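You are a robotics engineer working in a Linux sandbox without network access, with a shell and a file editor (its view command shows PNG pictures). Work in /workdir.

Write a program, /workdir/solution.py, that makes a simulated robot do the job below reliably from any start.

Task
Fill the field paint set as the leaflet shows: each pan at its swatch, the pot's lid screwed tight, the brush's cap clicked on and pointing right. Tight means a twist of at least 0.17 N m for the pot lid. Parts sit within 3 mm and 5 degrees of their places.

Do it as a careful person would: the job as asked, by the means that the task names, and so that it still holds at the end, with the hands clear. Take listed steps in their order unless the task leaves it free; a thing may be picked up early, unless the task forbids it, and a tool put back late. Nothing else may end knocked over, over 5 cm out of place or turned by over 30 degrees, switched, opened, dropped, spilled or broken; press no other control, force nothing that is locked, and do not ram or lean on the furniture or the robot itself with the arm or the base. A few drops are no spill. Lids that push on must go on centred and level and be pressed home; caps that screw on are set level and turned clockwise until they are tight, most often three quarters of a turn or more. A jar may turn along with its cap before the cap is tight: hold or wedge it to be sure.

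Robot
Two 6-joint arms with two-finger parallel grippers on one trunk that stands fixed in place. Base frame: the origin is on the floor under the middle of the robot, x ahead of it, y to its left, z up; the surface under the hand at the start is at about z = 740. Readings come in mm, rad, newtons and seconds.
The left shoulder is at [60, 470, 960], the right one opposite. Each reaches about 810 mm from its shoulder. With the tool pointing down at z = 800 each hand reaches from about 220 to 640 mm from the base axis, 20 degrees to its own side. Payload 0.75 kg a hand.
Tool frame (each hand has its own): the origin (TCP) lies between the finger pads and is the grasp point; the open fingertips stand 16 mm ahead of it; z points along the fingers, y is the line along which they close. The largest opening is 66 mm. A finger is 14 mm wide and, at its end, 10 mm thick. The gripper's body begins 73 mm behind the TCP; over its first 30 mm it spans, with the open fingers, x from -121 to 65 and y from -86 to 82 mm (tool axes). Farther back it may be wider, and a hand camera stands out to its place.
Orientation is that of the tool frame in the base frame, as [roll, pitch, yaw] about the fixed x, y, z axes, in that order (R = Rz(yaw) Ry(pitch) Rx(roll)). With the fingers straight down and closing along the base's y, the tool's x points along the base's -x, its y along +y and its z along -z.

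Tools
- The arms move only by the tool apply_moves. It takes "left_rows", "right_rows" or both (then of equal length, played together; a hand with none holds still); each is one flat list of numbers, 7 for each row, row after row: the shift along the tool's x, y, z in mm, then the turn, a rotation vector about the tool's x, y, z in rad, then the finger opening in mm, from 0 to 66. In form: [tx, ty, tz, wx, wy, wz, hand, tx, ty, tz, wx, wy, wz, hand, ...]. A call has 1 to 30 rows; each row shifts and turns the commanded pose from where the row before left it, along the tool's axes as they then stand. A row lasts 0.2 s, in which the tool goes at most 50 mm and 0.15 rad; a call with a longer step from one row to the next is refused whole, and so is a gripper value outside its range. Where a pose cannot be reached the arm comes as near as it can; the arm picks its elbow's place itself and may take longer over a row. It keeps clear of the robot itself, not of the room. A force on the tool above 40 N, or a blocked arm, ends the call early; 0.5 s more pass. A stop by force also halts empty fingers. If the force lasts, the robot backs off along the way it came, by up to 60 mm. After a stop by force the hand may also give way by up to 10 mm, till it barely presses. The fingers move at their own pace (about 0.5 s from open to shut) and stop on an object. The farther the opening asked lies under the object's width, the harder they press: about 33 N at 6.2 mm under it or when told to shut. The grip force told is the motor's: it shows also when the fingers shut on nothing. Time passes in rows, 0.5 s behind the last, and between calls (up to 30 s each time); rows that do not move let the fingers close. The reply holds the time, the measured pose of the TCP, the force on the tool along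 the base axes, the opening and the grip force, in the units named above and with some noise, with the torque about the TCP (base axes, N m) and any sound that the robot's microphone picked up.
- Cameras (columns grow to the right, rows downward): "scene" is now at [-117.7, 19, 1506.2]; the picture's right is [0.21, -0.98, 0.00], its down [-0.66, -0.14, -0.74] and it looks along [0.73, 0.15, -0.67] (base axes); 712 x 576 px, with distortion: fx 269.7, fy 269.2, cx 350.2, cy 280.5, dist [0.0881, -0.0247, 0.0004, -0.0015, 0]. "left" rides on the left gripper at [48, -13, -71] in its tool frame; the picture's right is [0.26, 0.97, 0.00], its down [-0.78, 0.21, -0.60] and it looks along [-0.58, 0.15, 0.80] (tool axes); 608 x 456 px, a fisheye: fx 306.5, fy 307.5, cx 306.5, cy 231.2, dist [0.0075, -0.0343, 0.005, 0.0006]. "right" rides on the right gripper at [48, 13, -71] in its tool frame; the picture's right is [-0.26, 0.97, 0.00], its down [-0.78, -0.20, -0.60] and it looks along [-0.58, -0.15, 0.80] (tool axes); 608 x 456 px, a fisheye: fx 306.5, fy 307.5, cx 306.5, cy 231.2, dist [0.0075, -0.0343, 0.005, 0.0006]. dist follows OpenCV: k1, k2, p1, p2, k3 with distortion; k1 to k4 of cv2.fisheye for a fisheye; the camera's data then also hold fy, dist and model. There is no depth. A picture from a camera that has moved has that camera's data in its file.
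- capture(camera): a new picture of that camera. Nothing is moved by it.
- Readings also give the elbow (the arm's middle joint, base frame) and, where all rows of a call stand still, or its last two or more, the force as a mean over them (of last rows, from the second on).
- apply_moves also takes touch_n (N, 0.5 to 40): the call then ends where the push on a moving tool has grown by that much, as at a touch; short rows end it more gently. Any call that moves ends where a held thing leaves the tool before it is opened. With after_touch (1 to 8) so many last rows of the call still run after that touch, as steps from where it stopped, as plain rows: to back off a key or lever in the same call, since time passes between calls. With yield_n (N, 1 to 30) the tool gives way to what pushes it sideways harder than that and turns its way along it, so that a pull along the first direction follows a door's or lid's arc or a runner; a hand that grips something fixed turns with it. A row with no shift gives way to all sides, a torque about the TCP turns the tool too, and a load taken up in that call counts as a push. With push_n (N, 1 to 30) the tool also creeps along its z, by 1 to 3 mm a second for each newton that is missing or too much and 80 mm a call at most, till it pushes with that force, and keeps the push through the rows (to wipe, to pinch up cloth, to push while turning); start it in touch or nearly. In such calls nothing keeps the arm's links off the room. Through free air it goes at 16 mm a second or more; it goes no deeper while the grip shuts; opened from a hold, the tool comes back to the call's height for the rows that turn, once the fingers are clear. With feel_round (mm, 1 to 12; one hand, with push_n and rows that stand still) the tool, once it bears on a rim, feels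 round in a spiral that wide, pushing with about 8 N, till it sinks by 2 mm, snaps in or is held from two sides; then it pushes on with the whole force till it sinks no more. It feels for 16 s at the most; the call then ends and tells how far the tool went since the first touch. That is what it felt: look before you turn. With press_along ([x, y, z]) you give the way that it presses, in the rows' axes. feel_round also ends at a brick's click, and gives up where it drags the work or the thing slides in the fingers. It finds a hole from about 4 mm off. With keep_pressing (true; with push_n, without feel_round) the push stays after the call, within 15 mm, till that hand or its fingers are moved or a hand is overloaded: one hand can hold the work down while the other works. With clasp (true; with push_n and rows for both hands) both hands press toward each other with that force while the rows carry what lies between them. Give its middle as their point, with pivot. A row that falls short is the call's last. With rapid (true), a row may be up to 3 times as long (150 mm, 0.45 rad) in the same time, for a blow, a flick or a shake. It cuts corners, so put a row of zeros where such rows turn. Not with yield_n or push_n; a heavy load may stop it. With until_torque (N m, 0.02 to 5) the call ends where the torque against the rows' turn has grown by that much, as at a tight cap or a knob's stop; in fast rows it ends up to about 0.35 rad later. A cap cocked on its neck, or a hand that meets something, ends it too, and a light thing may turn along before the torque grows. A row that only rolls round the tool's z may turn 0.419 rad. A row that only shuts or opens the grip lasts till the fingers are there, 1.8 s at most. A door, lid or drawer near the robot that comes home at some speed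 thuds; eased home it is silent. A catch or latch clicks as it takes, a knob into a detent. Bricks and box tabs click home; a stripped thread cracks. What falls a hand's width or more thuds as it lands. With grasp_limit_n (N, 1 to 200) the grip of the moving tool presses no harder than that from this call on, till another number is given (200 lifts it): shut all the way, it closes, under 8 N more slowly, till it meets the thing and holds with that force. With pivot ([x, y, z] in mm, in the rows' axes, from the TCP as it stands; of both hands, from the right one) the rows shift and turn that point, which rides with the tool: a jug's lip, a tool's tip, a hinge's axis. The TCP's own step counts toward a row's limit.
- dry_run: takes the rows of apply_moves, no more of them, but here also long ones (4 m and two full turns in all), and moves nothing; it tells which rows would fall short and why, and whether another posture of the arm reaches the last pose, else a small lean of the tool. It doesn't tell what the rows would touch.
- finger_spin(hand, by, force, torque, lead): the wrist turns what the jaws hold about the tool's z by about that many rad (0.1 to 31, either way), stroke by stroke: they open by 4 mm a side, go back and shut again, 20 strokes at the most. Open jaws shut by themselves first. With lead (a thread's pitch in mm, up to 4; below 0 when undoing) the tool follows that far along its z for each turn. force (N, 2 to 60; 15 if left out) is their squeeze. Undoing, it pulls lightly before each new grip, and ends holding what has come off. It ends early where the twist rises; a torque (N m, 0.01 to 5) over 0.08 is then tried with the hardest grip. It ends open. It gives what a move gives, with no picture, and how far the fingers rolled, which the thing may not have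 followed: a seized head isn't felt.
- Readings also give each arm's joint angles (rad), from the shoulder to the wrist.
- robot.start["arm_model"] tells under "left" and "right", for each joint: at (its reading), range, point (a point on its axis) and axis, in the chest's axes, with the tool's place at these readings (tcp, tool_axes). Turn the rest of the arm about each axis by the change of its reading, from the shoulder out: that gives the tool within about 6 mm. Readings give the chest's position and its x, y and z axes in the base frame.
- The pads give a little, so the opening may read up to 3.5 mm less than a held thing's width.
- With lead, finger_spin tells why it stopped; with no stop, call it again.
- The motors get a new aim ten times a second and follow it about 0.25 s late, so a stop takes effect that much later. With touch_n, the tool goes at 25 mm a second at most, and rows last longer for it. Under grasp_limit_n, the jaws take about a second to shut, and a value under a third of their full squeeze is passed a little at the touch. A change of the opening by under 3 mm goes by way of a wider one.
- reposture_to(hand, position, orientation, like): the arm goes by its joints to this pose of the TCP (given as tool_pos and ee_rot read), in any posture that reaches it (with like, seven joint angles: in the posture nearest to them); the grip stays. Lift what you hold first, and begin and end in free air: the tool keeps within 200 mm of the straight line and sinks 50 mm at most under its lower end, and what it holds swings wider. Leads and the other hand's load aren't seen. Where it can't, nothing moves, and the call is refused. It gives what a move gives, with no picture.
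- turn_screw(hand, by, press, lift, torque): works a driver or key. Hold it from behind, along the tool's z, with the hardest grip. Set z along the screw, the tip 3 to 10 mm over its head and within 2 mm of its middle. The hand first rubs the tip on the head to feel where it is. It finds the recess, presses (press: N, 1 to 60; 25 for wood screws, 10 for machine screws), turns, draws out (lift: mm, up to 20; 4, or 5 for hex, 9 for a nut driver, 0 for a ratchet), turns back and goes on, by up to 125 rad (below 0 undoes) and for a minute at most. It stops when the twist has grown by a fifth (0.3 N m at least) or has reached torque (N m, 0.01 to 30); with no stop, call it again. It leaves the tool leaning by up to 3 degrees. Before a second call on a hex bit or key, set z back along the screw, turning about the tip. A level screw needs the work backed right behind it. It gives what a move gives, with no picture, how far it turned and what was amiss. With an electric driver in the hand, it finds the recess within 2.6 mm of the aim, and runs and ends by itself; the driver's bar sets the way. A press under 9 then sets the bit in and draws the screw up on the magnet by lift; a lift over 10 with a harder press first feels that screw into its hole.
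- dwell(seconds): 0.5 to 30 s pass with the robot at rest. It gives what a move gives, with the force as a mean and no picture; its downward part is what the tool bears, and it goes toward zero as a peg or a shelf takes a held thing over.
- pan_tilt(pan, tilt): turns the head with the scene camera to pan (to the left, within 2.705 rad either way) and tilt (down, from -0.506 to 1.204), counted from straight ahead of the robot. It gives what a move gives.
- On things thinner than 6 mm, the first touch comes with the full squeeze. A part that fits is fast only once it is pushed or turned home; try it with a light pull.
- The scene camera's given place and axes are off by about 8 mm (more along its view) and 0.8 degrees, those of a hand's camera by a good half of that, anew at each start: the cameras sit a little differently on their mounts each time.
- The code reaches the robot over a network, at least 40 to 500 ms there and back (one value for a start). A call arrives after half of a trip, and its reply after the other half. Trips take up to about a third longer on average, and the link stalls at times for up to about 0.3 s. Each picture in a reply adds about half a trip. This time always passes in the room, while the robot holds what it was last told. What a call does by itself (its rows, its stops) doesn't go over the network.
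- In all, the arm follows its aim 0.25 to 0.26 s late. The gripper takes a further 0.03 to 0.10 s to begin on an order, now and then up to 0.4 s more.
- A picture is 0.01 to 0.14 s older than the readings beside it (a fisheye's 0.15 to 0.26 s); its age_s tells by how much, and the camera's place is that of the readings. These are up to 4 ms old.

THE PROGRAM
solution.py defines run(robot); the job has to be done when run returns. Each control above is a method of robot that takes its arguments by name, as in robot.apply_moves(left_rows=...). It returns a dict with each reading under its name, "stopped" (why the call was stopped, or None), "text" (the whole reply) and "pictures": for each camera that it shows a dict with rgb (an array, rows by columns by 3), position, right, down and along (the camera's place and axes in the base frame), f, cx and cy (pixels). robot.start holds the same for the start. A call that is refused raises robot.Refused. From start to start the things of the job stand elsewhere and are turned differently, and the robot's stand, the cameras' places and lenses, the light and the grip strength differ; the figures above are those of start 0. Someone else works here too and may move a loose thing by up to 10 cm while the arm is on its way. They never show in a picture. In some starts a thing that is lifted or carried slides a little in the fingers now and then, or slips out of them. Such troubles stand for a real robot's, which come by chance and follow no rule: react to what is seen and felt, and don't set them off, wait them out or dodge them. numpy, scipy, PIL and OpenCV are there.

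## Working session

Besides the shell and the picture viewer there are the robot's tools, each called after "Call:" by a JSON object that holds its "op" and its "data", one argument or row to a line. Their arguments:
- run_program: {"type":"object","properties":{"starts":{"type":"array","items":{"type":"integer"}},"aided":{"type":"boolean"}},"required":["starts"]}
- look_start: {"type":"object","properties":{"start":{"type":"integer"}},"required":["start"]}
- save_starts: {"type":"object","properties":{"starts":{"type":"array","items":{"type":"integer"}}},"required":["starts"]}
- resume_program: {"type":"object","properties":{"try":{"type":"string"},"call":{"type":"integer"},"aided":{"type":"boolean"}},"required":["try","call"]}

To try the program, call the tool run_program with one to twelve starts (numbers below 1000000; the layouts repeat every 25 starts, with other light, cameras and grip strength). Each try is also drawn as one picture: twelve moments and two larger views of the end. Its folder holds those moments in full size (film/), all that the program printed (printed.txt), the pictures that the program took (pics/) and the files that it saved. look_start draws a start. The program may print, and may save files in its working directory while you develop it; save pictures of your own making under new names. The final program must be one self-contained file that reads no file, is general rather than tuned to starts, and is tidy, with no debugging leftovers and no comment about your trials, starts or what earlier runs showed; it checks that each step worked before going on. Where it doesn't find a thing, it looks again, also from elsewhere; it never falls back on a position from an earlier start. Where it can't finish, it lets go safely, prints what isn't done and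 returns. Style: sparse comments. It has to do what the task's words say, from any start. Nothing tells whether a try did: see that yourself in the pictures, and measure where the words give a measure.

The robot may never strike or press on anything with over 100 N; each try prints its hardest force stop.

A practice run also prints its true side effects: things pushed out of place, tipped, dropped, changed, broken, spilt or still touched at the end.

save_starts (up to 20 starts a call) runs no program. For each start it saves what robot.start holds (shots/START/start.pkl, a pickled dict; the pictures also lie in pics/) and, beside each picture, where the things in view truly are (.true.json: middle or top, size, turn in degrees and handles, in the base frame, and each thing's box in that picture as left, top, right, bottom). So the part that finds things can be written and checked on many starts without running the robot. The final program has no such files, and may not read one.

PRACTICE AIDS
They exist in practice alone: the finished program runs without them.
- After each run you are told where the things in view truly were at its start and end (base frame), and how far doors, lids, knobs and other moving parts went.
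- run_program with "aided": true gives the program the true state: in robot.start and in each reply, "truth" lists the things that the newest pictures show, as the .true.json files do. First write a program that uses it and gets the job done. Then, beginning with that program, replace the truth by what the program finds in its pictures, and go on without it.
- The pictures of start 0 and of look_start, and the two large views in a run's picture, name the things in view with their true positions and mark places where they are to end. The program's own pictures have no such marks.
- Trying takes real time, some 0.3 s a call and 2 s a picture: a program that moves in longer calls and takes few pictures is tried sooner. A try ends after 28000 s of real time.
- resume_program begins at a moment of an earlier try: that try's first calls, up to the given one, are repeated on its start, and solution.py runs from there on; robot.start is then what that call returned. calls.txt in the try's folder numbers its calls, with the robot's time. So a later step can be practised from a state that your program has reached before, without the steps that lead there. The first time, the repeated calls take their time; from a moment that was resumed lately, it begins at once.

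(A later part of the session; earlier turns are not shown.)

```bash
cd /workdir/dev; wc -l src/*.py; cat src/g_job.py
```

```text
   97 src/a_geometry.py
  201 src/b_view.py
  264 src/c_arm.py
  159 src/d_base.py
  480 src/e_things.py
  161 src/f_scene.py
  570 src/g_job.py
 1932 total


# ---------------------------------------------------------------- the job

SPOTS = grid_of(x=range(240, 661, 30), y=range(-420, 481, 30), z=[MAT_Z + 10])[:, :3]
MIDDLE = np.array([400.0, 0, MAT_Z])
# Swing, lean and roll in degrees, and distance, of the views from which an arm is calibrated.
SURVEY = [(0, 0, 0, 260), (50, 10, 10, 210), (-50, 15, -10, 210), (0, 25, 0, 170), (20, -5, -15, 190)]
INSET = 2.2
TWIST = 0.35
SIDE_GRIP = frame((7, 0, -7), pointing(0, np.pi / 2))
STANDOFF = frame((0, 0, -100))


class Job:
    def __init__(self, robot):
        self.arms = [Arm(robot, side) for side in ('left', 'right')]
        self.scene = Scene(self.arms)
        self.sightings, self.searches = [], -1

    # moving

    def move(self, arm, *steps, **options):
        if arm.go(*steps, **options):
            raise Trouble(f'the {arm.side} arm was stopped: {arm.stopped}')
        if arm.load and not arm.holding:
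            raise Trouble(f'the {arm.load.name} slipped from the hand')

    def way_to(self, arm, goal):
        """Up, across at the least height at which hand and load are clear, and down."""
        start, best = arm.pose, (-np.inf, [])
        for height in max(start[2, 3], goal[2, 3]) + np.arange(0, 121, 15):
            up, over = (raised(pose, height - pose[2, 3]) for pose in (start, goal))
            q = arm.postures(up)[0] if height > start[2, 3] + 1 else arm.q + arm.offset
            if np.isnan(q).any() or not arm.reaches(over):
                continue
            hands = arm.chain.pose(arm.path(q, over, 12))
            points = [hand_points(hands, max(arm.width, arm.opening))]
            if arm.load:
                points.append(np.array([carry(hand @ arm.load.held, arm.load.hull) for hand in hands]))
            clear = min(12, self.scene.clearances(np.hstack(points).reshape(-1, 3)).min())
            if clear > best[0] + 1:
                best = clear, [pose for pose, end in ((up, start), (over, goal)) if pose[2, 3] > end[2, 3] + 4]
            if clear == 12:
                break
        return best[1] + [goal]

    def travel(self, arm, goal, alone=True):
        if alone:
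            self.park(self.other(arm))
        self.move(arm, *self.way_to(arm, goal), pace=24 if arm.load else 36, rest=2)

    def other(self, arm):
        return self.arms[arm is self.arms[0]]

    def park(self, arm):
        if not alike(arm.pose, arm.home, 40, 0.3):
            self.move(arm, *self.way_to(arm, arm.home), rest=0)

    def aim(self, arm, pose, sideways, upward=3.0):
        """Comes down to a pose, and again if it is missed by more than is allowed."""
        for attempt in range(5):
            self.move(arm, *[raised(pose, 6)] * (attempt > 0), pose, pace=8)
            miss = (arm.pose[:3, 3] - pose[:3, 3]) / (1 + 0.1 * attempt)
            say('    aim', arm.pose[:3, 3] - pose[:3, 3], rotvec(arm.pose @ inv(pose)) / DEG)  #dev
            if norm(miss[:2]) < sideways and abs(miss[2]) < upward:
                break

    # looking

    def look(self, arm):
        view = arm.look()
        if arm.load:
            self.see_load(view)
        return view

    def lookouts(self, arms, near, earlier=()):
        """Views of the table, outward from a point, till all of it has been shown."""
        self.searches += 1
        swing, spots, last = (0, 40 * DEG, -40 * DEG)[self.searches % 3], SPOTS, None
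        for view in earlier:
            spots = spots[~view.shows(spots)]
        while len(spots):
            gain = (norm(spots[:, None] - spots, axis=2) < 100).sum(1)
            worth = np.array([np.log(gain) - norm(spots - near, axis=1) / 150 + 0.7 * (arm is last)
                              - np.maximum(0, -spots[:, 1] * arm.outward / 40) for arm in arms])
            which, best = np.unravel_index(worth.argmax(), worth.shape)
            if gain.max() < 5:
                return
            last, spot = arms[which], spots[best]
            spots = spots[norm(spots - spot, axis=1) > 45]
            pose = last.viewpoint(spot, 230, swing)
            if pose is not None:
                self.travel(last, pose)
                view = self.look(last)
                spots = spots[~view.shows(spots)] if len(spots) else spots
                yield view

    def calibrate(self, arm, album):
        """Learns how the arm and its camera truly stand from several views of the base, which go into the album."""
        views = []
        for swing, lean, roll, distance in SURVEY:
            point = self.scene.base[:3, 3] + (0, 20 * arm.outward, 0)
            pose = arm.viewpoint(point, distance, swing * arm.outward * DEG, lean * DEG, roll * arm.outward * DEG)
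            if pose is not None:
                self.travel(arm, pose)
                views.append(arm.look())
        if len(views) < 3:
            return False
        album += views
        arm.find_fingers(views)
        fits = [(view, find_base(view, self.scene.base)) for view in (arm.view(v.picture, v.q, v.width) for v in views)]
        fresh = [(arm, view.q, inv(view.pose) @ fit.pose) for view, fit in fits if fit]
        self.sightings += fresh
        if len(fresh) < 3:
            return False
        calibrate(self.arms, self.sightings)
        say('calib', len(fresh), arm.offset / DEG)  #dev
        self.scene.base = arm.chain.pose(fresh[-1][1] + arm.offset) @ arm.mount @ fresh[-1][2]
        return True

    def set_up(self):
        scene, views = self.scene, []
        for arm in self.arms:
            for _ in range(3):
                if scene.base is None:
                    self.seek_base([arm])
                if self.calibrate(arm, views):
                    break
                scene.base = None
            else:
                raise Trouble(f'the {arm.side} arm could not be calibrated')
        views = [view.arm.view(view.picture, view.q, view.width) for view in views]
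        for view in chain(views, self.lookouts(self.arms, MIDDLE, views)):
            self.notice(view, [thing for thing in scene.things if thing.seen_from > 220])
            say('missing', [t.name for t in scene.things if t.pose is None])  #dev
            if all(thing.pose is not None for thing in scene.things):
                break
        scene.note_furniture()

    def see_base(self, view):
        scene = self.scene
        guess = None if scene.base is None else flat(*scene.base[:2, 3], BASE_Z, yaw_of(scene.base))
        fit = find_base(view, guess, [thing for thing in scene.standing() if thing.placed])
        if fit:
            say('    base', fit.pose[:3, 3], yaw_of(fit.pose) / DEG, tilt_of(fit.pose) / DEG, float(fit.share), fit.support)  #dev
            scene.move_base(fit.pose)
        return fit is not None

    def seek_base(self, arms):
        near = MIDDLE if self.scene.base is None else self.scene.base[:3, 3]
        if not any(self.see_base(view) for view in self.lookouts(arms, near)):
            raise Trouble('the base was not found')

    def notice(self, view, things):
        """Looks for loose things; a nearer sighting, or one elsewhere, replaces the last."""
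        scene = self.scene
        for thing in sorted(things, key=lambda thing: thing is scene.eraser):
            fit = None if thing.placed else thing.find(view, scene.base)
            if fit and not scene.covered(thing, fit.pose):
                if norm(view.eye - fit.pose[:3, 3]) < thing.seen_from or apart(fit.pose, thing.pose) > 25:
                    thing.update(fit.pose, view)

    def spot(self, view, thing):
        """Finds a thing where it was, or else anywhere in the picture."""
        fit = thing.settle(view, thing.pose, self.scene.base, thing.pose[2, 3] - thing.size[2] / 2)
        say('    spot', thing.name, fit.pose[:3, 3], yaw_of(fit.pose) / DEG, tilt_of(fit.pose) / DEG, float(fit.share), float(fit.seen))  #dev
        if thing.accepts(view, fit):
            thing.update(fit.pose, view)
        else:
            thing.lose()
            self.notice(view, [thing])

    def seek(self, thing):
        say('  seek', thing.name)  #dev
        for view in self.lookouts(self.arms, MIDDLE if thing.last_seen is None else thing.last_seen):
            self.see_base(view)
            self.notice(view, [thing])
            if thing.pose is not None:
                return
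        raise Trouble(f'the {thing.name} was not found')

    def see_load(self, view, *guesses):
        """Finds how the hand holds its load, and blanks the load out of the view."""
        thing = view.arm.load
        fit = max((thing.fit_in_hand(view, held) for held in guesses or [thing.held]), key=lambda fit: fit.quality)
        step = inv(view.hand) @ fit.pose @ inv(thing.held)  #dev
        say('    held', step[:3, 3], rotvec(step) / DEG, float(fit.share), float(fit.seen), view.call)  #dev
        note('held', name=thing.name, pose=fit.pose, prior=view.hand @ thing.held)  #dev
        if fit.share < 0.55:
            raise Trouble(f'the {thing.name} was not made out in the hand')
        thing.held = inv(view.hand) @ fit.pose
        view.free = view.without([carry(fit.pose, thing.solid)], 4)

    def sits(self, view, thing):
        """Whether the picture shows the thing in its place."""
        fits = [thing.fit(view, self.scene.base @ shifted(thing.seat, play) @ thing.turned, (1, 1, 1, 0.02, 0.02, 0.04), (6, 4, 3, 2, 2))
                for play in thing.plays]
        fit = max(fits, key=lambda fit: fit.quality)
        off = inv(self.scene.base @ thing.seat) @ fit.pose @ inv(thing.turned)
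        seat = fit.pose  #dev
        say('  sits', thing.name, off[:3, 3], rotvec(off) / DEG, float(fit.share), float(fit.seen), view.call)  #dev
        note('sits', name=thing.name, pose=fit.pose, prior=seat)  #dev
        thing.pose, thing.last_seen = fit.pose, fit.pose[:3, 3]
        thing.placed = fit.share > thing.clarity and fit.seen > 0.4 and thing.fits_in(off)
        return thing.placed

    # handling

    def hover_over(self, thing):
        """Brings a hand over a thing, till a look from there changes nothing in the plan."""
        scene, looked = self.scene, None
        for _ in range(6):
            if thing.pose is None:
                self.seek(thing)
            if thing is scene.cap and not thing.mouth_seen:
                self.find_mouth()
            cost, arm, grip, rest = scene.plan(thing)
            say('  plan', thing.name, arm.side, cost, 'lean', slant(grip) / DEG, 'skew', thing.skew(grip), rest if rest is None else rest[:2, 3])  #dev
            hover = raised(thing.pose @ grip, HOVER)
            if arm is looked and alike(arm.pose, hover, 14, 0.17):
                return arm, grip, rest
            arm.opening = OPEN
            self.travel(arm, hover)
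            view = arm.look()
            if on_base(scene.base, thing.pose):
                self.see_base(view)
            self.spot(view, thing)
            self.notice(view, [other for other in scene.pans if other is not thing])
            looked = None if thing.pose is None else arm
        raise Trouble(f'the {thing.name} was not seen at rest')

    def take(self, arm, thing, grip):
        goal, width = thing.pose @ grip, thing.widths(grip)
        arm.opening = min(OPEN, thing.spans(grip) + PLAY)
        self.move(arm, raised(goal, thing.size[2] - thing.bite + 8), pace=14, rest=0)
        self.move(arm, goal, pace=6, touching=True)
        if arm.pose[2, 3] < goal[2, 3] + 5 and (apart(arm.pose, goal) > 2 or abs(arm.pose[2, 3] - goal[2, 3]) > 1.3):
            self.move(arm, raised(goal, 6), pace=8, rest=0)
            self.aim(arm, goal, 2, 1.3)
        say('    at grip', (inv(goal) @ arm.pose)[:3, 3], arm.pose[2, 3] - goal[2, 3], arm.force)  #dev
        if arm.pose[2, 3] > goal[2, 3] + 3:
            raise Trouble(f'the fingers did not get down beside the {thing.name}')
        self.move(arm, width - 7)
        say('    width', arm.width, float(width))  #dev
        if not width - 4.5 < arm.width < thing.spans(grip) + 2:
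            raise Trouble(f'the fingers did not close on the {thing.name}')
        found = inv(arm.pose) @ thing.pose
        arm.load, thing.held, thing.placed = thing, thing.squared(found), False
        self.move(arm, raised(arm.pose, 25), pace=12, rest=2)
        self.see_load(arm.look(), thing.held, *[found] * int(thing.skew(grip) > 0.1))

    def release(self, arm):
        """Opens the fingers a little, lifts them clear and opens them wide."""
        thing, arm.load = arm.load, None
        opening = thing.widths(inv(thing.held)) + thing.let_go
        thing.pose, thing.held = arm.pose @ thing.held, None
        self.move(arm, max(opening, arm.width + thing.let_go))
        self.move(arm, raised(arm.pose, thing.size[2] - thing.bite + 8), pace=10, rest=0)
        arm.opening = OPEN
        self.move(arm, raised(arm.pose, 20), rest=2)

    def set_down(self, arm, rest=None):
        thing = arm.load
        grip = inv(thing.held)
        if rest is None or self.scene.taking(arm, thing, rest, grip[None])[0] > 30:
            rest = min((self.scene.stopover(thing, arm, grip[None], np.zeros(1), second) for second in self.arms), key=lambda o: o[0])[2]
        if rest is None:
            rest = thing.pose
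        say('  set down', thing.name, rest[:3, 3], yaw_of(rest) / DEG)  #dev
        self.travel(arm, raised(rest @ grip, HOVER))
        self.move(arm, raised(rest @ grip, 3), pace=10)
        self.move(arm, raised(rest @ grip, -0.5), pace=3, touching=True)
        self.release(arm)
        thing.pose = rest
        self.spot(arm.look(), thing)

    def line_up(self, arm):
        """Brings the load over its place, till a look from there changes nothing. Gives its way in, or None."""
        scene, thing, looked = self.scene, arm.load, False
        for _ in range(5):
            costs, choices = scene.seating(arm, thing, inv(thing.held)[None], from_here=True)
            if costs[0] > HOPELESS / 2:
                break
            thing.turned, way = choices[0]
            hover = self.hand_for(thing, thing.waiting(way))
            if looked and alike(arm.pose, hover, 10, 0.15):
                return way
            self.travel(arm, hover)
            looked = self.see_base(self.look(arm))
            if not looked:
                self.seek_base([arm])
        return None

    def hand_for(self, thing, pose):
        """The hand's pose that gives its load this pose in the base."""
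        return self.scene.base @ pose @ thing.turned @ inv(thing.held)

    def load_pose(self, arm):
        return inv(self.scene.base) @ arm.pose @ arm.load.held @ inv(arm.load.turned)

    def headroom(self, hand, opening):
        """How far the hand's lowest point is above the base's top."""
        return carry(inv(self.scene.base), hand_points(hand[None], opening)[0])[:, 2].min()

    def insert(self, arm, way):
        """Dips a corner of the load into its hollow, slides that against the walls and lets go."""
        thing = arm.load
        self.aim(arm, self.hand_for(thing, thing.tipped(way, INSET, -2)), 1.5)
        for inset, depth, pace in ((INSET, 3.5, 3), (-1.2, 5.5, 1.5)):
            hand = self.hand_for(thing, thing.tipped(way, inset, depth))
            self.move(arm, raised(hand, max(0, 1.5 - self.headroom(hand, arm.width))), pace=pace, touching=True)
            say('    dip', self.gap(arm, way), arm.force, self.headroom(arm.pose, arm.width))  #dev
        if carry(self.load_pose(arm), thing.corner(way))[2] > -1.2:
            self.move(arm, raised(arm.pose, 15), pace=10)
        else:
            self.release(arm)

    def gap(self, arm, way):  #dev
        thing = arm.load  #dev
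        return (carry(self.load_pose(arm), thing.corner(way)) - carry(thing.tipped(way, 0, 0), thing.corner(way))) * np.r_[-way, -1]  #dev

    def lay(self, arm, way):
        """Lets the brush roll into its groove from just above it."""
        thing = arm.load
        hand = self.hand_for(thing, thing.arrival(way))
        lowest = self.headroom(hand, arm.width)
        self.aim(arm, raised(hand, 3 - lowest), 1.2)
        self.move(arm, raised(hand, 0.5 - lowest), pace=2, touching=True)
        say('    lay', self.load_pose(arm)[:3, 3], rotvec(self.load_pose(arm)) / DEG)  #dev
        self.release(arm)

    def cover(self, arm, way):
        """Sets the lid level on the pot's neck; where it bears on the rim it is drawn to the middle."""
        lid = arm.load
        on_neck = lid.arrival(way)
        self.aim(arm, self.hand_for(lid, raised(on_neck, 7)), 1.0, 2.0)
        shift = np.array([0, 0, 0.5])
        for _ in range(4):
            self.move(arm, self.hand_for(lid, shifted(on_neck, shift)), pace=2, touching=True)
            miss = self.load_pose(arm)[:3, 3] - on_neck[:3, 3]
            say('    cover', miss, arm.force, self.tru(arm, 'pot'))  #dev
            if miss[2] < 2.3:
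                self.release(arm)
                return
            shift[:2] -= 1.5 * unit(miss[:2])
        self.move(arm, raised(arm.pose, 15), pace=10)

    def slide_on(self, arm, way):
        """Lowers the cap's mouth into the groove ahead of the bristles and slides it over them."""
        cap = arm.load
        entry = shifted(cap.seat, (54, 0, 0))
        self.aim(arm, self.hand_for(cap, raised(entry, 8)), 1.2)
        self.move(arm, self.hand_for(cap, raised(entry, -0.5)), pace=3, touching=True)
        say('    entry', self.load_pose(arm)[:3, 3] - entry[:3, 3], arm.force, self.tru(arm, 'brush', 'base'))  #dev
        self.move(arm, self.hand_for(cap, cap.arrival(way)), pace=3, touching=True)
        say('    slid', self.load_pose(arm)[:3, 3] - cap.arrival(way)[:3, 3], arm.force, self.tru(arm, 'brush', 'base'))  #dev
        self.release(arm)

    def tru(self, arm, *names):  #dev
        T = arm.reply.get('truth') or []; T = T['things'] if isinstance(T, dict) else T  #dev
        return ' | '.join(f"{t['name'].split()[-1]} {t['centre']} y{t['yaw']:.0f} t{t['tilt']}" for t in T if any(n in t['name'] for n in names))  #dev

    def inspect(self, arm, thing):
        """Looks from where the hand is for the base, and for the thing in its place."""
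        view = arm.look()
        view.free, free = view.without([carry(thing.pose, thing.solid)], 4), view.free
        found = self.see_base(view)
        view.free = free
        return self.sits(view, thing) and found

    def over_lid(self, arm):
        """Looks at the lid from above with the wrist wound back. Gives the pose that grips it."""
        lid = self.scene.lid

        def grip():
            return arm.wound_back(flat(*lid.pose[:3, 3]) @ lid.grip(0))

        arm.opening = OPEN
        for _ in range(3):
            self.travel(arm, raised(grip(), 30))
            if self.inspect(arm, lid) and apart(arm.pose, grip()) < 10:
                return grip()
        raise Trouble('the lid was not seen on the pot')

    def twist(self, arm, angle, step, torque, **options):
        """Turns the lid clockwise. Tells whether that twist was met."""
        z, q = arm.pose[2, 3], arm.q[5]  #dev
        arm.roll(angle, step, until_torque=torque, **options)
        say('    twist', torque, 'turned', arm.q[5] - q, 'dz', arm.pose[2, 3] - z, arm.force, arm.moment, self.tru(arm, 'pot'), self.heard(arm))  #dev
        if arm.stopped and 'torque' not in arm.stopped:
            raise Trouble(f'the {arm.side} arm was stopped: {arm.stopped}')
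        return bool(arm.stopped)

    def heard(self, arm):  #dev
        return [l for l in arm.text.split('\n') if not l.startswith(('left', 'right', 'time_s', 'chest', 'head', 'truth'))]  #dev

    def run_down(self):
        """Turns the lid down its thread stroke by stroke, pressing the pot lightly into its hollow."""
        scene, lid = self.scene, self.scene.lid
        arm = min(self.arms, key=lambda arm: scene.seating(arm, lid, lid.grip(0)[None])[0][0])
        met = False
        for _ in range(5):
            grip = self.over_lid(arm)
            height = carry(inv(scene.base @ lid.seat), lid.pose[:3, 3])[2]
            say('   height', height)  #dev
            if height < 0.7 + met:
                lid.fast = True
                return
            arm.opening = lid.size[0] + PLAY
            self.move(arm, raised(grip, 12), pace=12, rest=0)
            self.aim(arm, grip, 1.2, 1.3)
            self.move(arm, lid.size[0] - 8)
            if not arm.holding:
                raise Trouble('the fingers did not close on the lid')
            arm.roll(0, 1, rest=4, push_n=10, keep_pressing=True)
            met = self.twist(arm, 2 * WRIST_TURN, 0.2, 0.1, push_n=10)
            self.move(arm, arm.pose, touching=True)
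            self.move(arm, lid.size[0] + PLAY)
            self.move(arm, raised(arm.pose, 20), pace=10, rest=0)

    def meeting(self, arm, holder):
        """The pose, aslant, in which one hand can hold the pot's side while the other turns the lid."""
        poses = np.array([frame((x, y, z), turn(UP * (aside - 90 * holder.outward) * DEG) @ turn((0, 45 * DEG, 0)))
                          for x, y, z, aside in product((350, 410, 470), range(-80, 81, 40), (830, 860), (-15, 0, 15))])
        costs = sum(self.scene.effort(who, poses @ grip, OPEN)
                    for who, grip in ((holder, SIDE_GRIP), (holder, SIDE_GRIP @ STANDOFF), (arm, arm.load.grip(0))))
        say('  meeting', poses[costs.argmin()][:3, 3], costs.min())  #dev
        return poses[costs.argmin()]

    def tighten(self, arm):
        """The other hand holds the pot's body while this one twists the lid tight."""
        pot, holder = arm.load, self.other(arm)
        meeting = self.meeting(arm, holder)
        starts = np.array([meeting @ flat(0, 0, 0, heading * DEG) @ pot.grip(0) for heading in (120, 90, 60, 30)])
        self.travel(arm, starts[np.nanargmax(arm.room_to_roll(starts))])
        self.look(arm)
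        grip = frame((arm.pose @ pot.held)[:3, 3], meeting[:3, :3]) @ SIDE_GRIP
        holder.opening = OPEN
        self.travel(holder, grip @ STANDOFF, alone=False)
        try:
            self.move(holder, grip @ frame((0, 0, -35)), pace=16, rest=0)
            self.move(holder, grip, pace=8)
            self.move(holder, pot.size[0] - 8)
            say('    holder', (inv(grip) @ holder.pose)[:3, 3], holder.width, holder.force, self.tru(holder, 'pot'))  #dev
            if not pot.size[0] - 5.5 < holder.width < pot.size[0] + 1:
                raise Trouble('the fingers did not close on the pot')
            self.extra(arm)  #dev
            pot.fast = self.twist(arm, 2.2, 0.08, TWIST)
        finally:
            holder.go(OPEN)
            holder.go(grip @ STANDOFF, pace=16)

    def extra(self, arm): pass  #dev
    def hold_base(self, arm):
        """Presses the base onto the mat with shut fingers, behind the groove's closed end."""
        scene = self.scene
        holds = np.array([frame((x, GROOVE_Y + 2, 0), pointing(heading, lean))
                          for x, heading, lean in product((-98, -80), np.arange(16) * np.pi / 8, (0, 10 * DEG))])
        crowding = np.exp((hand_points(holds, 0)[..., 0].max(1) + 10) / 8)
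        hold = scene.base @ holds[(scene.effort(arm, raised(scene.base, 12) @ holds, 0) + crowding).argmin()]
        arm.opening = 0.0
        self.travel(arm, raised(hold, 30))
        self.move(arm, raised(hold, 4), pace=8, rest=0)
        self.move(arm, raised(hold, -9), pace=3, touching=True)
        say('    hold', carry(inv(scene.base), arm.pose[:3, 3]), arm.force, self.tru(arm, 'base'))  #dev
        if abs(self.headroom(arm.pose, 0)) > 4:
            raise Trouble('the base could not be held')

    def click_on(self):
        """One hand holds the base while the other pushes the cap along the groove till it clicks."""
        scene, cap = self.scene, self.scene.cap

        def behind(x, z=0.0):
            """Shut fingers behind the cap, when that is x from its place."""
            return scene.base @ cap.seat @ frame((cap.size[0] / 2 + 5 + x, 0, z - 2), pointing(np.pi, 18 * DEG))

        arm = min(self.arms, key=lambda arm: scene.effort(arm, behind(40, 20)[None], 0)[0])
        self.hold_base(self.other(arm))
        arm.opening = OPEN
        self.travel(arm, behind(36, 35), alone=False)
        if not self.inspect(arm, cap):
            raise Trouble('the cap was not seen in the groove')
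        gap = carry(inv(scene.base @ cap.seat), cap.pose[:3, 3])[0]
        arm.opening = 0.0
        self.move(arm, behind(gap + 9, 15), pace=10, rest=0)
        self.aim(arm, behind(gap + 9), 1.5, 1.2)
        for x in np.arange(3, -22, -3):
            self.move(arm, behind(x), pace=3, touching=True)
            say('    push', x, (inv(scene.base) @ arm.pose)[:3, 3] - (inv(scene.base) @ behind(0))[:3, 3], arm.force, self.tru(arm, 'brush', 'base'),  #dev
                [l for l in arm.text.split('\n') if not l.startswith(('left', 'right', 'time_s', 'chest', 'head', 'truth'))])  #dev
            cap.fast = 'click' in arm.text
            if cap.fast or norm(arm.force) > 28:
                break
        self.move(arm, behind(15), behind(20, 30), pace=10, rest=0)
        self.move(arm, OPEN, rest=2)
        self.inspect(arm, cap)
        self.move(self.other(arm), raised(self.other(arm).pose, 30), pace=10)

    def find_mouth(self):
        """Looks at the cap along its length to tell its mouth from its shut end."""
        cap = self.scene.cap
        for _ in range(3):
            if cap.pose is None:
                self.seek(cap)
            options = [(arm, end, arm.facing(cap.pose[:3, 3], distance, pointing(yaw_of(cap.pose) + (end + 1) * np.pi / 2 + aside, 30 * DEG)))
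                       for arm, end, aside, distance in product(self.arms, (-1, 1), (0, -0.3, 0.3), (140, 170))]
            arm, end, pose = min(options, key=lambda option: self.scene.effort(option[0], option[2][None], OPEN)[0])
            arm.opening = OPEN
            self.travel(arm, pose)
            view = arm.look()
            self.spot(view, cap)
            toward = None if cap.pose is None else unit(carry(inv(cap.pose), view.eye))[0]
            if toward is not None and abs(toward) > 0.5:
                if cap.shows_mouth(view, np.sign(toward)) == (toward > 0):
                    cap.pose = cap.pose @ flat(0, 0, 0, np.pi)
                cap.mouth_seen = True
                return
        raise Trouble("the cap's mouth was not made out")

    def bring(self, thing):
        """One go at a thing: it ends in its place, or lies where it is easier to take."""
        scene = self.scene
        arm, grip, rest = self.hover_over(thing)
        self.take(arm, thing, grip)
        if isinstance(thing, ShutPot) and not thing.fast:
            self.tighten(arm)
        put = {scene.lid: self.cover, scene.brush: self.lay, scene.cap: self.slide_on}.get(thing, self.insert)
        for _ in range(3 * (rest is None)):
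            way = self.line_up(arm)
            if way is None:
                break
            put(arm, way)
            if not arm.load:
                self.inspect(arm, thing)
                return
        self.set_down(arm, rest)

    def recover(self):
        """Frees both hands and lifts them clear."""
        for arm in self.arms:
            thing = arm.load
            if thing and arm.holding:
                try:
                    self.move(arm, raised(arm.pose, 20), pace=10)
                    self.set_down(arm)
                except Trouble as trouble:
                    say('  recover', trouble)  #dev
            if arm.load:
                thing.last_seen, arm.load = arm.pose[:3, 3], None
                thing.lose()
            if arm.pose[2, 3] < BASE_Z + 50:
                arm.go(min(OPEN, arm.width + 6))
                arm.go(raised(arm.pose, 35), pace=12)
            arm.opening = OPEN

    def place(self, thing):
        fasten = {self.scene.lid: self.run_down, self.scene.cap: self.click_on}.get(thing)
        for _ in range(8):
            if thing.done:
                break
            try:
                if thing.placed and fasten:
                    fasten()
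                else:
                    self.bring(thing)
            except Trouble as trouble:
                say('  TROUBLE', trouble)  #dev
                self.recover()
        return thing.done
```

```bash
cd /workdir/dev; cat src/e_things.py
```

```text
# ---------------------------------------------------------------- the loose things

PIXEL = 1.5
SKEWS = (-26 * DEG, -13 * DEG, 13 * DEG, 26 * DEG)
WAYS = np.array([(-1.0, 1), (-1, -1), (1, 1), (1, -1)])


def level_picture(view, z):
    """The picture as a plan at height z: its logarithm, where it is free, and each pixel's place."""
    spans = [np.arange(max(low, at - 240), min(high, at + 240), PIXEL) for (low, high), at in zip(FIELD, view.eye)]
    places = np.stack(np.meshgrid(*spans, [z]), -1)[:, :, 0]
    if min(places.shape[:2]) < 80:
        return None
    pixels = view.project(places)
    free = view.covers(places) & (sample(view.free, pixels, cv2.INTER_NEAREST) > 0)
    return (np.log(sample(view.image, pixels) + 8), free, places) if free.sum() > 1000 else None


def ridges(plan):
    return np.minimum(cv2.morphologyEx(plan[..., 2], cv2.MORPH_TOPHAT, np.ones((5, 5))), 0.2)


def colours_at(view, pose, **spans):
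    """Hue, saturation and value of the picture on a grid of a thing's points."""
    colours = sample(view.image, view.project(carry(pose, grid_of(**spans)[:, :3])))
    return cv2.cvtColor(colours[None] / 255, cv2.COLOR_RGB2HSV)[0].T


def oblongs(view, mask, size):
    """Level poses for the mask's blobs that are about as large as the top of a box."""
    for _, blob in blobs(mask & (view.free > 0), 25):
        border = max(cv2.findContours(blob.astype(np.uint8), cv2.RETR_EXTERNAL, cv2.CHAIN_APPROX_NONE)[0], key=len)
        points = view.on_level(border[:, 0], MAT_Z + size[2])[:, :2].astype(np.float32)
        centre, sides, angle = cv2.minAreaRect(points)
        shares = np.sort(sides) / size[:2]
        if 0.6 < shares.min() and shares.max() < 1.27 and cv2.contourArea(points) > 0.65 * np.prod(sides):
            yield flat(*centre, MAT_Z + size[2] / 2, (angle + 90 * (sides[0] > sides[1])) * DEG)


class Thing:
    """A part of the set, with its looks, the ways to hold it and its place in the base.

    period is the turn about z that leaves it the same, or 0 if any does; bite is how far above
    its bottom the fingertips end; headings are those from which the jaws can take it.
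    """
    period = likeness = np.pi
    faint, clarity, flat_top, bite, rise, let_go = 4.0, 0.7, True, 8.5, 3.3, 6.0
    floors, tilts = (MAT_Z, TABLE_Z, BASE_Z - DEPTH, BASE_Z), [(0, 0)]
    headings, leans = np.arange(4) * np.pi / 2, np.array([-16, -8, 0, 8, 16, 24, 31, 38, 45]) * DEG
    skews, marks, plays, fastening = (), (), [(0, 0, 0)], None

    def __init__(self):
        self.pose = self.held = self.last_seen = None
        self.placed, self.fast, self.seen_from, self.turned = False, False, np.inf, np.eye(4)
        if self.name in HOLLOWS:
            self.seat = flat(*HOLLOWS[self.name][:2], self.size[2] / 2 - DEPTH)
            self.room = np.array(HOLLOWS[self.name][2:])

    @property
    def done(self):
        return self.placed and (self.fast or not self.fastening)

    @property
    def solid(self):
        return corners(self.size)

    @cached_property
    def hull(self):
        """Points all over its bounding box."""
        spans = zip('xyz', self.solid.min(0), self.solid.max(0))
        return grid_of(**{axis: np.linspace(low, high, 2 + int((high - low) / 20)) for axis, low, high in spans})[:, :3]

    @property
    def box(self):
        low, high = self.solid.min(0), self.solid.max(0)
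        return self.pose @ frame((low + high) / 2), high - low, not self.period

    @property
    def turns(self):
        return np.array([flat(0, 0, 0, yaw) for yaw in np.arange(0, 6.2, self.period or np.pi / 8)])

    def grips(self):
        """Hand poses in the thing's frame; those askew are for what lies far off."""
        angles = list(product(self.headings, self.leans))
        angles += [(heading + skew, lean) for heading, skew, lean in product(self.headings, self.skews, self.leans[-3:])]
        return np.array([flat(0, 0, 0, heading) @ self.grip(lean) for heading, lean in angles])

    def grip(self, lean):
        return frame((3 * np.tan(lean), 0, self.bite - self.size[2] / 2 + 4 * abs(np.sin(lean))), pointing(0, lean))

    def widths(self, grips):
        return np.where(np.abs(grips[..., 0, 1]) > 0.7, *self.size[:2])

    def spans(self, grips):
        return self.widths(grips) + 25 * self.skew(grips)

    def skew(self, grips):
        return np.abs(grips[..., :2, 1]).min(-1) * bool(self.skews)

    def squared(self, held):
        """Its pose in the hand once the jaws have centred it and turned it to face them."""
        if not self.period:
            held = held @ flat(0, 0, 0, np.arctan2(-held[1, 0], held[1, 1]))
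        jaw = held[1, :3]
        face = np.sign(jaw) * (np.abs(jaw) == np.abs(jaw).max())
        return frame(held[:3, 3] * (1, 0, 1), held[:3, :3] @ turn(np.cross(face, jaw)))

    def update(self, pose, view):
        """Takes a new pose, turned as much like the old one as the thing's shape allows."""
        if self.pose is not None:
            back = yaw_of(inv(pose) @ self.pose)
            pose = pose @ flat(0, 0, 0, back - wrap(back, self.likeness) if self.period else back)
        self.pose, self.last_seen, self.seen_from = pose, pose[:3, 3], norm(view.eye - pose[:3, 3])

    def lose(self):
        self.pose, self.held, self.placed, self.fast, self.seen_from = None, None, False, False, np.inf

    def corner(self, way):
        return np.r_[(way if self.period else unit(way)) * self.size[:2] / 2, -self.size[2] / 2]

    def tipped(self, way, inset, depth):
        """Its pose in the base, tipped so that a bottom corner leads into the hollow, inset from the walls."""
        lead = self.corner(way)[:2] * 2 / self.size[:2]
        slope = lead * self.rise / self.size[:2]
        rotation = turn((-slope[1], slope[0], 0))
        place = np.r_[self.seat[:2, 3] + lead * (self.room / 2 - inset), -depth]
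        return frame(place - rotation @ self.corner(way), rotation)

    def ways(self, scene):
        return WAYS

    def arrival(self, way):
        return self.tipped(way, 0.5, 3.5)

    def waiting(self, way):
        """Its pose in the base while the hand's camera looks for the base."""
        return raised(self.arrival(way), 24)

    def fits_in(self, off):
        """Whether a pose, counted from its place, is near enough."""
        return norm(off[:3, 3]) < 2 and tilt_of(off) < 3.5 * DEG

    def fit_in_hand(self, view, held):
        """Its fit at a pose in the hand, or nearby if it has plainly slid between the pads."""
        best = still = self.fit(view, view.hand @ held, (0.15, 0.15, 0.15, 0.004, 0.004, 0.004), (9, 6, 4, 3, 2, 2))
        jaw = np.abs(held[1, :3])
        for slide in ((0, 0, 0), (4, 0, 0), (-4, 0, 0), (0, 0, 4), (0, 0, -4), (4, 0, 6), (-4, 0, 6)):
            if best.share > 0.82:
                break
            fit = self.fit(view, view.hand @ shifted(held, slide), np.r_[2 - 1.5 * jaw, 0.02 + 0.06 * jaw], (10, 7, 4, 3, 2, 2))
            best = max(best, fit, key=lambda f: f.quality + 0.12 * (f is still))
        return best

    def meets(self, scene):
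        """The things that the hand may come close to as this one goes in."""
        return [self]

    def awkwardness(self, grips):
        return (np.maximum(0, slant(grips) - 0.35) / 0.12) ** 2 + (self.skew(grips) / 0.07) ** 2

    def fit(self, view, guess, spread, reaches):
        paint_in_hand = isinstance(self, Pan) and self.held is not None
        return Fit(view, self.edges, guess, spread, reaches, view.lit if paint_in_hand else None, faint=self.faint)

    def looks_right(self, view, pose):
        return True

    def guesses(self, view, base):
        """Where a plan of the picture is most like the thing's pattern."""
        level = level_picture(view, MAT_Z + self.size[2] - 2)
        if level is None:
            return
        plan, free, places = level
        feature = self.feature(plan).astype(np.float32)
        weight = cv2.blur(free.astype(np.float32), (41, 41)) + 1e-6
        feature = cv2.GaussianBlur(np.where(free, feature, cv2.blur(feature * free, (41, 41)) / weight), (0, 0), 1)
        half = int(norm(self.size[:2]) / 2 / PIXEL) + 7
        x, y = np.meshgrid(*[np.arange(-half, half + 1) * PIXEL] * 2)
        yaws = np.arange(0, np.pi if self.period else 0.01, 5 / self.size.max())
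        patterns = [self.pattern(x * np.cos(yaw) + y * np.sin(yaw), y * np.cos(yaw) - x * np.sin(yaw)) for yaw in yaws]
        scores = np.array([cv2.filter2D(feature, -1, pattern.astype(np.float32)) for pattern in patterns])
        best = scores.max(0) * free
        least = 0.5 * best.max()
        for _ in range(4):
            row, column = np.unravel_index(best.argmax(), best.shape)
            guess = flat(*places[row, column, :2], MAT_Z + self.size[2] / 2, yaws[scores[:, row, column].argmax()])
            if best[row, column] > least and self.looks_right(view, guess):
                yield from [guess, guess @ flat(0, 0, 0, np.pi)][:1 + (self.period > np.pi)]
            cv2.circle(best, (int(column), int(row)), 12, 0, -1)

    def settle(self, view, guess, base, likely):
        """The best fit near a guess: level, preferably on the floor nearest a likely height, or else aslant."""
        top = np.array([0, 0, self.size[2] / 2 * self.flat_top])
        pixel = view.project(carry(guess, top))

        def resting(floor, tilt=(0, 0)):
            rotation = turn(UP * yaw_of(guess)) @ turn((*tilt, 0))
            return frame(view.on_level(pixel, floor + self.size[2] / 2 + top[2]) - rotation @ top, rotation)

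        floors = [floor for floor in self.floors if (floor > MAT_Z + 10) == on_base(base, resting(floor))] or [MAT_Z]
        floors.sort(key=lambda floor: abs(floor - likely))
        fits = [self.fit(view, resting(floor), (5, 5, 1.2, 0.008, 0.008, 0.15), (7, 5, 3, 2, 2)) for floor in floors]
        vague = (norm(view.eye - guess[:3, 3]) / 450) ** 2
        level = max(fits, key=lambda fit: fit.quality + vague * (fit is fits[0]))
        if not 0.25 < level.quality < 0.85:
            return level
        fits = [self.fit(view, resting(np.mean(floors[:2]) + 2, tilt), (5, 5, 4, 0.1, 0.1, 0.15), (8, 5, 4, 3, 2, 2))
                for tilt in self.tilts]
        return max([level] + fits, key=lambda fit: fit.quality + max(0.12, vague) * (fit is level))

    def accepts(self, view, fit):
        place = fit.pose[:3, 3]
        return (fit.share > 0.72 and fit.share * fit.seen > 0.62 and TABLE_Z - 5 < place[2] < BASE_Z + 50
                and view.covers(place) and self.looks_right(view, fit.pose))

    def find(self, view, base):
        """The fit of the thing wherever this picture shows it, or None."""
        fits = [self.settle(view, guess, base, self.floors[0]) for guess in self.guesses(view, base)]
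        return max((fit for fit in fits if self.accepts(view, fit)), key=lambda fit: fit.quality * fit.seen, default=None)


def contrast(inside, around):
    """A pattern that sums to the difference between two regions."""
    around = around & ~inside
    return inside / inside.sum() - around / around.sum()


class Pan(Thing):
    size = np.array([19.0, 30.0, 13.0])
    faint, clarity, skews = 12.0, 0.87, SKEWS

    def __init__(self, colour):
        self.name, self.colour = f'{colour} pan', colour
        lack = 1.1 - cv2.cvtColor(np.float32([[(HUES[colour], 0.85, 0.85)]]), cv2.COLOR_HSV2RGB)[0, 0]
        self.marks = rectangle(0, 0, 6.5, 17.05, 28.05, lack / lack.sum(), step=1.5)
        super().__init__()

    def ways(self, scene):
        """Toward a filled neighbour, so that the raised side hangs over an empty slot."""
        after = scene.pans[scene.pans.index(self) + 1:][:1]
        return WAYS[2:] if after and after[0].placed else WAYS[:2]

    def awkwardness(self, grips):
        return super().awkwardness(grips) + 4 * (self.widths(grips) < 25)

    def edges(self, eye):
        return self.marks

    def guesses(self, view, base):
        for guess in oblongs(view, view.paints[self.colour], self.size):
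            below = view.on_level(view.project(carry(guess, (0, 0, 6.5))), BASE_Z)
            if norm(carry(base, SWATCHES) - below, axis=1).min() > 7:
                yield guess


class Eraser(Thing):
    name, size, skews = 'eraser', np.array([24.0, 35.8, 14.0]), SKEWS
    tilts = [(0.42, 0), (-0.42, 0), (0, 0.42), (0, -0.42)]

    def edges(self, eye):
        top = rectangle(0, 0, 6.1, *(self.size[:2] - 0.2), DARKER, step=2, trim=2.5)
        near = (np.cross(top[:, 3:6], UP) * unit(eye - top[:, :3])).sum(1) > 0.08
        return np.vstack([outline(corners(self.size - 4), eye, 2), top[near]])

    def guesses(self, view, base):
        """Grey patches that are smooth within an edge."""
        smooth = np.log(cv2.GaussianBlur(view.image, (0, 0), 1.0) + 8)
        slope = norm([cv2.Sobel(smooth, -1, *order, scale=1 / 8) for order in ((1, 0), (0, 1))], axis=(0, 3))
        grey, found = np.ptp(smooth, axis=-1) < 0.4, []
        for limit in (0.012, 0.018, 0.027, 0.04, 0.06):
            for guess in oblongs(view, grey & (slope < limit), self.size):
                if view.covers(guess[:3, 3]) and all(apart(guess, other) > 3 for other in found):
                    found.append(guess)
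        return found

    def looks_right(self, view, pose):
        _, saturation, value = colours_at(view, pose, x=(-6, 0, 6), y=(-11, -4, 4, 11), z=[7])
        colours = [np.log(sample(view.image, view.project(carry(pose, ring(0, 0, 7, radius)[:, :3]))) + 8) for radius in (7, 30)]
        blueness = [np.median(colour[:, 2] - colour[:, 1]) for colour in colours]
        return np.median(saturation) < 0.33 and value.std() < 0.07 * value.mean() and blueness[0] > blueness[1] + 0.025


class Plate(Thing):
    name, size = 'mixing plate', np.array([85.0, 48.0, 14.0])
    tilts = [(0.15, 0), (-0.15, 0), (0, 0.15), (0, -0.15)]
    headings, skews, rise = (0, np.pi), SKEWS[1:3], 4.0
    marks = np.vstack([rectangle(0, 0, 7, 79.1, 42.3, BRIGHTER, trim=5)]
                      + [line((x + 1.4 * side, -21 * side, 3.9), (x + 1.4 * side, 21 * side, 3.9), DARKER, trim=3)
                         for x in (-14, 14) for side in (1, -1)])
    shell = (corners((76.5, 39.5, 0))[::2, None] + drum((5.7, 3), (-5.7, 2.1))[::3]).reshape(-1, 3)
    feature = staticmethod(ridges)

    def edges(self, eye):
        return np.vstack([self.marks, outline(self.shell, eye, 1.3, step=3)])

    @staticmethod
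    def pattern(x, y):
        whole = (abs(x) < 44) & (abs(y) < 25.5)
        return contrast(whole & ((abs(x) > 38) | (abs(y) > 19.5) | (abs(abs(x) - 14) < 3)), whole)


class Pot(Thing):
    name, size, period = 'pot', np.array([42.0, 42.0, 40.0]), 0
    bite, rise, headings = 22.0, 4.5, np.arange(16) * np.pi / 8
    mouth = ring(0, 0, 20, 16.45, BRIGHTER)
    solid = drum((-20, 21), (8, 21), (20, 18.4))
    shell = drum((-18.6, 19.6), (7.6, 19.6), (18.6, 16.95))
    feature = staticmethod(ridges)

    def edges(self, eye):
        return np.vstack([self.mouth, outline(self.shell, eye, 1.4, step=2.5)])

    @staticmethod
    def pattern(x, y):
        return contrast(abs(np.hypot(x, y) - 17.5) < 2.5, np.hypot(x, y) < 24)


class Lid(Thing):
    name, size, period, faint = 'lid', np.array([44.5, 44.5, 12.0]), 0, 5.0
    bite, clarity, headings, fastening = 4.0, 0.62, Pot.headings, 'screwed on'
    floors = Thing.floors + (BASE_Z + 29,)
    seat, plays = flat(*HOLLOWS['pot'][:2], 31), [(0, 0, z) for z in (0, 2.5, 5)]
    solid = drum((-6, 22.25), (3.5, 22.25), (6, 19.75))

    def grip(self, lean):
        return super().grip(lean) @ frame(TIP[:3, 3] * (1, 0, 0))

    def ways(self, scene):
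        return WAYS[:1]

    def arrival(self, way):
        return raised(self.seat, 5)

    def fits_in(self, off):
        return -2 < off[2, 3] < 7.5 and norm(off[:2, 3]) < 3 and tilt_of(off) < 5 * DEG

    def meets(self, scene):
        return [self, scene.pot]

    def awkwardness(self, grips):
        return (slant(grips) / 0.04) ** 2

    def edges(self, eye):
        return outline(self.solid, eye, 0, (1, 0, -0.6))

    @staticmethod
    def feature(plan):
        return -plan.max(-1)

    @staticmethod
    def pattern(x, y):
        return contrast(np.hypot(x, y) < 21, np.hypot(x, y) < 31)

    def looks_right(self, view, pose):
        _, saturation, value = colours_at(view, pose, x=(-11, 0, 11), y=(-11, 0, 11), z=[6])
        return np.median(saturation) < 0.4 and value.max() < 0.55 * view.brightness and value.std() < 0.03


class ShutPot(Thing):
    """The pot with the lid run down on it; it is held by the lid."""
    name, size, period, faint, clarity = 'pot', Pot.size, 0, Lid.faint, Lid.clarity
    bite, rise, headings, leans, fastening = 34.0, Pot.rise, Pot.headings, [0], 'screwed tight'
    lid, top = Lid(), frame((0, 0, 16))
    solid = np.vstack([Pot.solid, carry(top, Lid.solid)])
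    feature, pattern = staticmethod(Lid.feature), staticmethod(Lid.pattern)

    def grip(self, lean):
        return self.top @ self.lid.grip(lean)

    def widths(self, grips):
        return self.lid.widths(grips)

    def edges(self, eye):
        lid = self.lid.edges(eye - self.top[:3, 3]) + np.r_[self.top[:3, 3], np.zeros(6)]
        body = outline(np.vstack([Pot.shell, 0.94 * self.solid]), eye, 1.4)
        return lid if self.held is None else np.vstack([lid, body[body[:, 2] < 5]])

    def looks_right(self, view, pose):
        return self.lid.looks_right(view, pose @ self.top)


class Rod(Thing):
    period, flat_top = 2 * np.pi, False
    floors = (MAT_Z + 8, MAT_Z, TABLE_Z, BASE_Z - DEPTH, BASE_Z)
    let_go = 4.0
    turns = np.array([frame(rotation=turn((roll * DEG, 0, 0))) for roll in (0, -8, 8, -16, 16)])

    def grips(self):
        return np.array([frame((x, 0, 3.5 * abs(np.sin(lean)) - 3), pointing(heading, lean))
                         for x, heading, lean in product(self.holds, (0, np.pi), self.leans)])

    def ways(self, scene):
        return WAYS[:1]

    @staticmethod
    def tube_edges(solid, eye, change):
        """The ends count thrice, as they tell how far off it is."""
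        edges = outline(solid, eye, 0, change, step=1.8)
        return np.repeat(edges, 1 + 2 * (np.abs(edges[:, 3]) < 0.7), 0)


class Brush(Rod):
    """Its pose is that of the handle's middle, with x toward the bristles."""
    name, size, likeness = 'brush', np.array([70.0, 12.0, 12.0]), 2 * np.pi
    seat, holds = flat(GROOVE_END + 35, GROOVE_Y, 6 - DEPTH), (0, 8, 16)
    plays = [(x, 0, 0) for x in (0, 2.5, 5)]
    handle = drum((-35, 4.1), (-33.3, 5.7), (34.4, 5.7), (35, 5.1), axis=0)
    head = drum((36, 4), (48, 4), (62, 2.75), (68, 2.75), (81, 0.8), axis=0)
    solid = np.vstack([handle, head])

    def arrival(self, way):
        return shifted(self.seat, (2, 0, 7))

    def fits_in(self, off):
        return -2 < off[0, 3] < 5 and norm(off[1:3, 3]) < 2.2 and tilt_of(off) < 3 * DEG

    def edges(self, eye):
        head = outline(self.head, eye)
        return np.vstack([self.tube_edges(self.handle, eye, (0.5, 0, -0.5)), head[(head[:, 0] > 42) & (head[:, 0] < 70)]])

    @staticmethod
    def feature(plan):
        return np.clip(plan[..., 2] - plan[..., 0], 0.15, 0.5)

    @staticmethod
    def pattern(x, y):
        return contrast((abs(x) < 35) & (abs(y) < 5.5), (abs(x) < 41) & (abs(y) < 12))

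    def looks_right(self, view, pose):
        hue, saturation, _ = colours_at(view, pose, x=range(-30, 31, 5))
        return np.mean((abs(hue - 220) < 35) & (saturation > 0.15)) > 0.8


class Cap(Rod):
    """Its x runs from the mouth to the shut end."""
    name, size = 'cap', np.array([54.0, 12.0, 12.0])
    seat, holds, fastening = shifted(Brush.seat, (62, 0, 0)), (0, 20), 'clicked on'
    plays, clarity, mouth_seen = [(x, 0, 0) for x in range(0, 34, 3)], 0.55, False
    solid = drum((-27.05, 5.62), (25, 5.62), (26.4, 4.9), (27.05, 3.4), axis=0)

    def arrival(self, way):
        return shifted(self.seat, (24, 0, 0))

    def waiting(self, way):
        return shifted(self.seat, (-40, 0, 45))

    def fits_in(self, off):
        return -3 < off[0, 3] < 34 and norm(off[1:3, 3]) < 3 and tilt_of(off) < 5 * DEG

    def meets(self, scene):
        return [self, scene.brush]

    def lose(self):
        super().lose()
        self.mouth_seen = False

    def shows_mouth(self, view, end):
        """Whether the end at +1 or -1 along x is dark and uneven, as the opening is."""
        face = colours_at(view, self.pose, x=[27 * end], y=np.linspace(-3, 3, 9), z=np.linspace(-2.5, 2.5, 9))[2]
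        tube = colours_at(view, self.pose, x=range(-20, 21, 5), y=(-4, -2, 0, 2, 4), z=[4])[2]
        dark, bright = np.percentile(face, (10, 90))
        say('mouth', float(dark ** 2 / bright / np.median(tube)))  #dev
        return dark ** 2 < 0.37 * bright * np.median(tube)

    def edges(self, eye):
        return self.tube_edges(self.solid, eye, (-0.35, 0, 0.65))

    @staticmethod
    def feature(plan):
        return np.clip(plan[..., 1] - plan[..., 2], 0.5, 1.0)

    @staticmethod
    def pattern(x, y):
        return contrast((abs(x) < 26) & (abs(y) < 5.5), (abs(x) < 33) & (abs(y) < 12))

    def looks_right(self, view, pose):
        hue, saturation, _ = colours_at(view, pose, x=range(-21, 22, 3))
        return np.mean((abs(hue - 45) < 15) & (saturation > 0.45)) > 0.8
```

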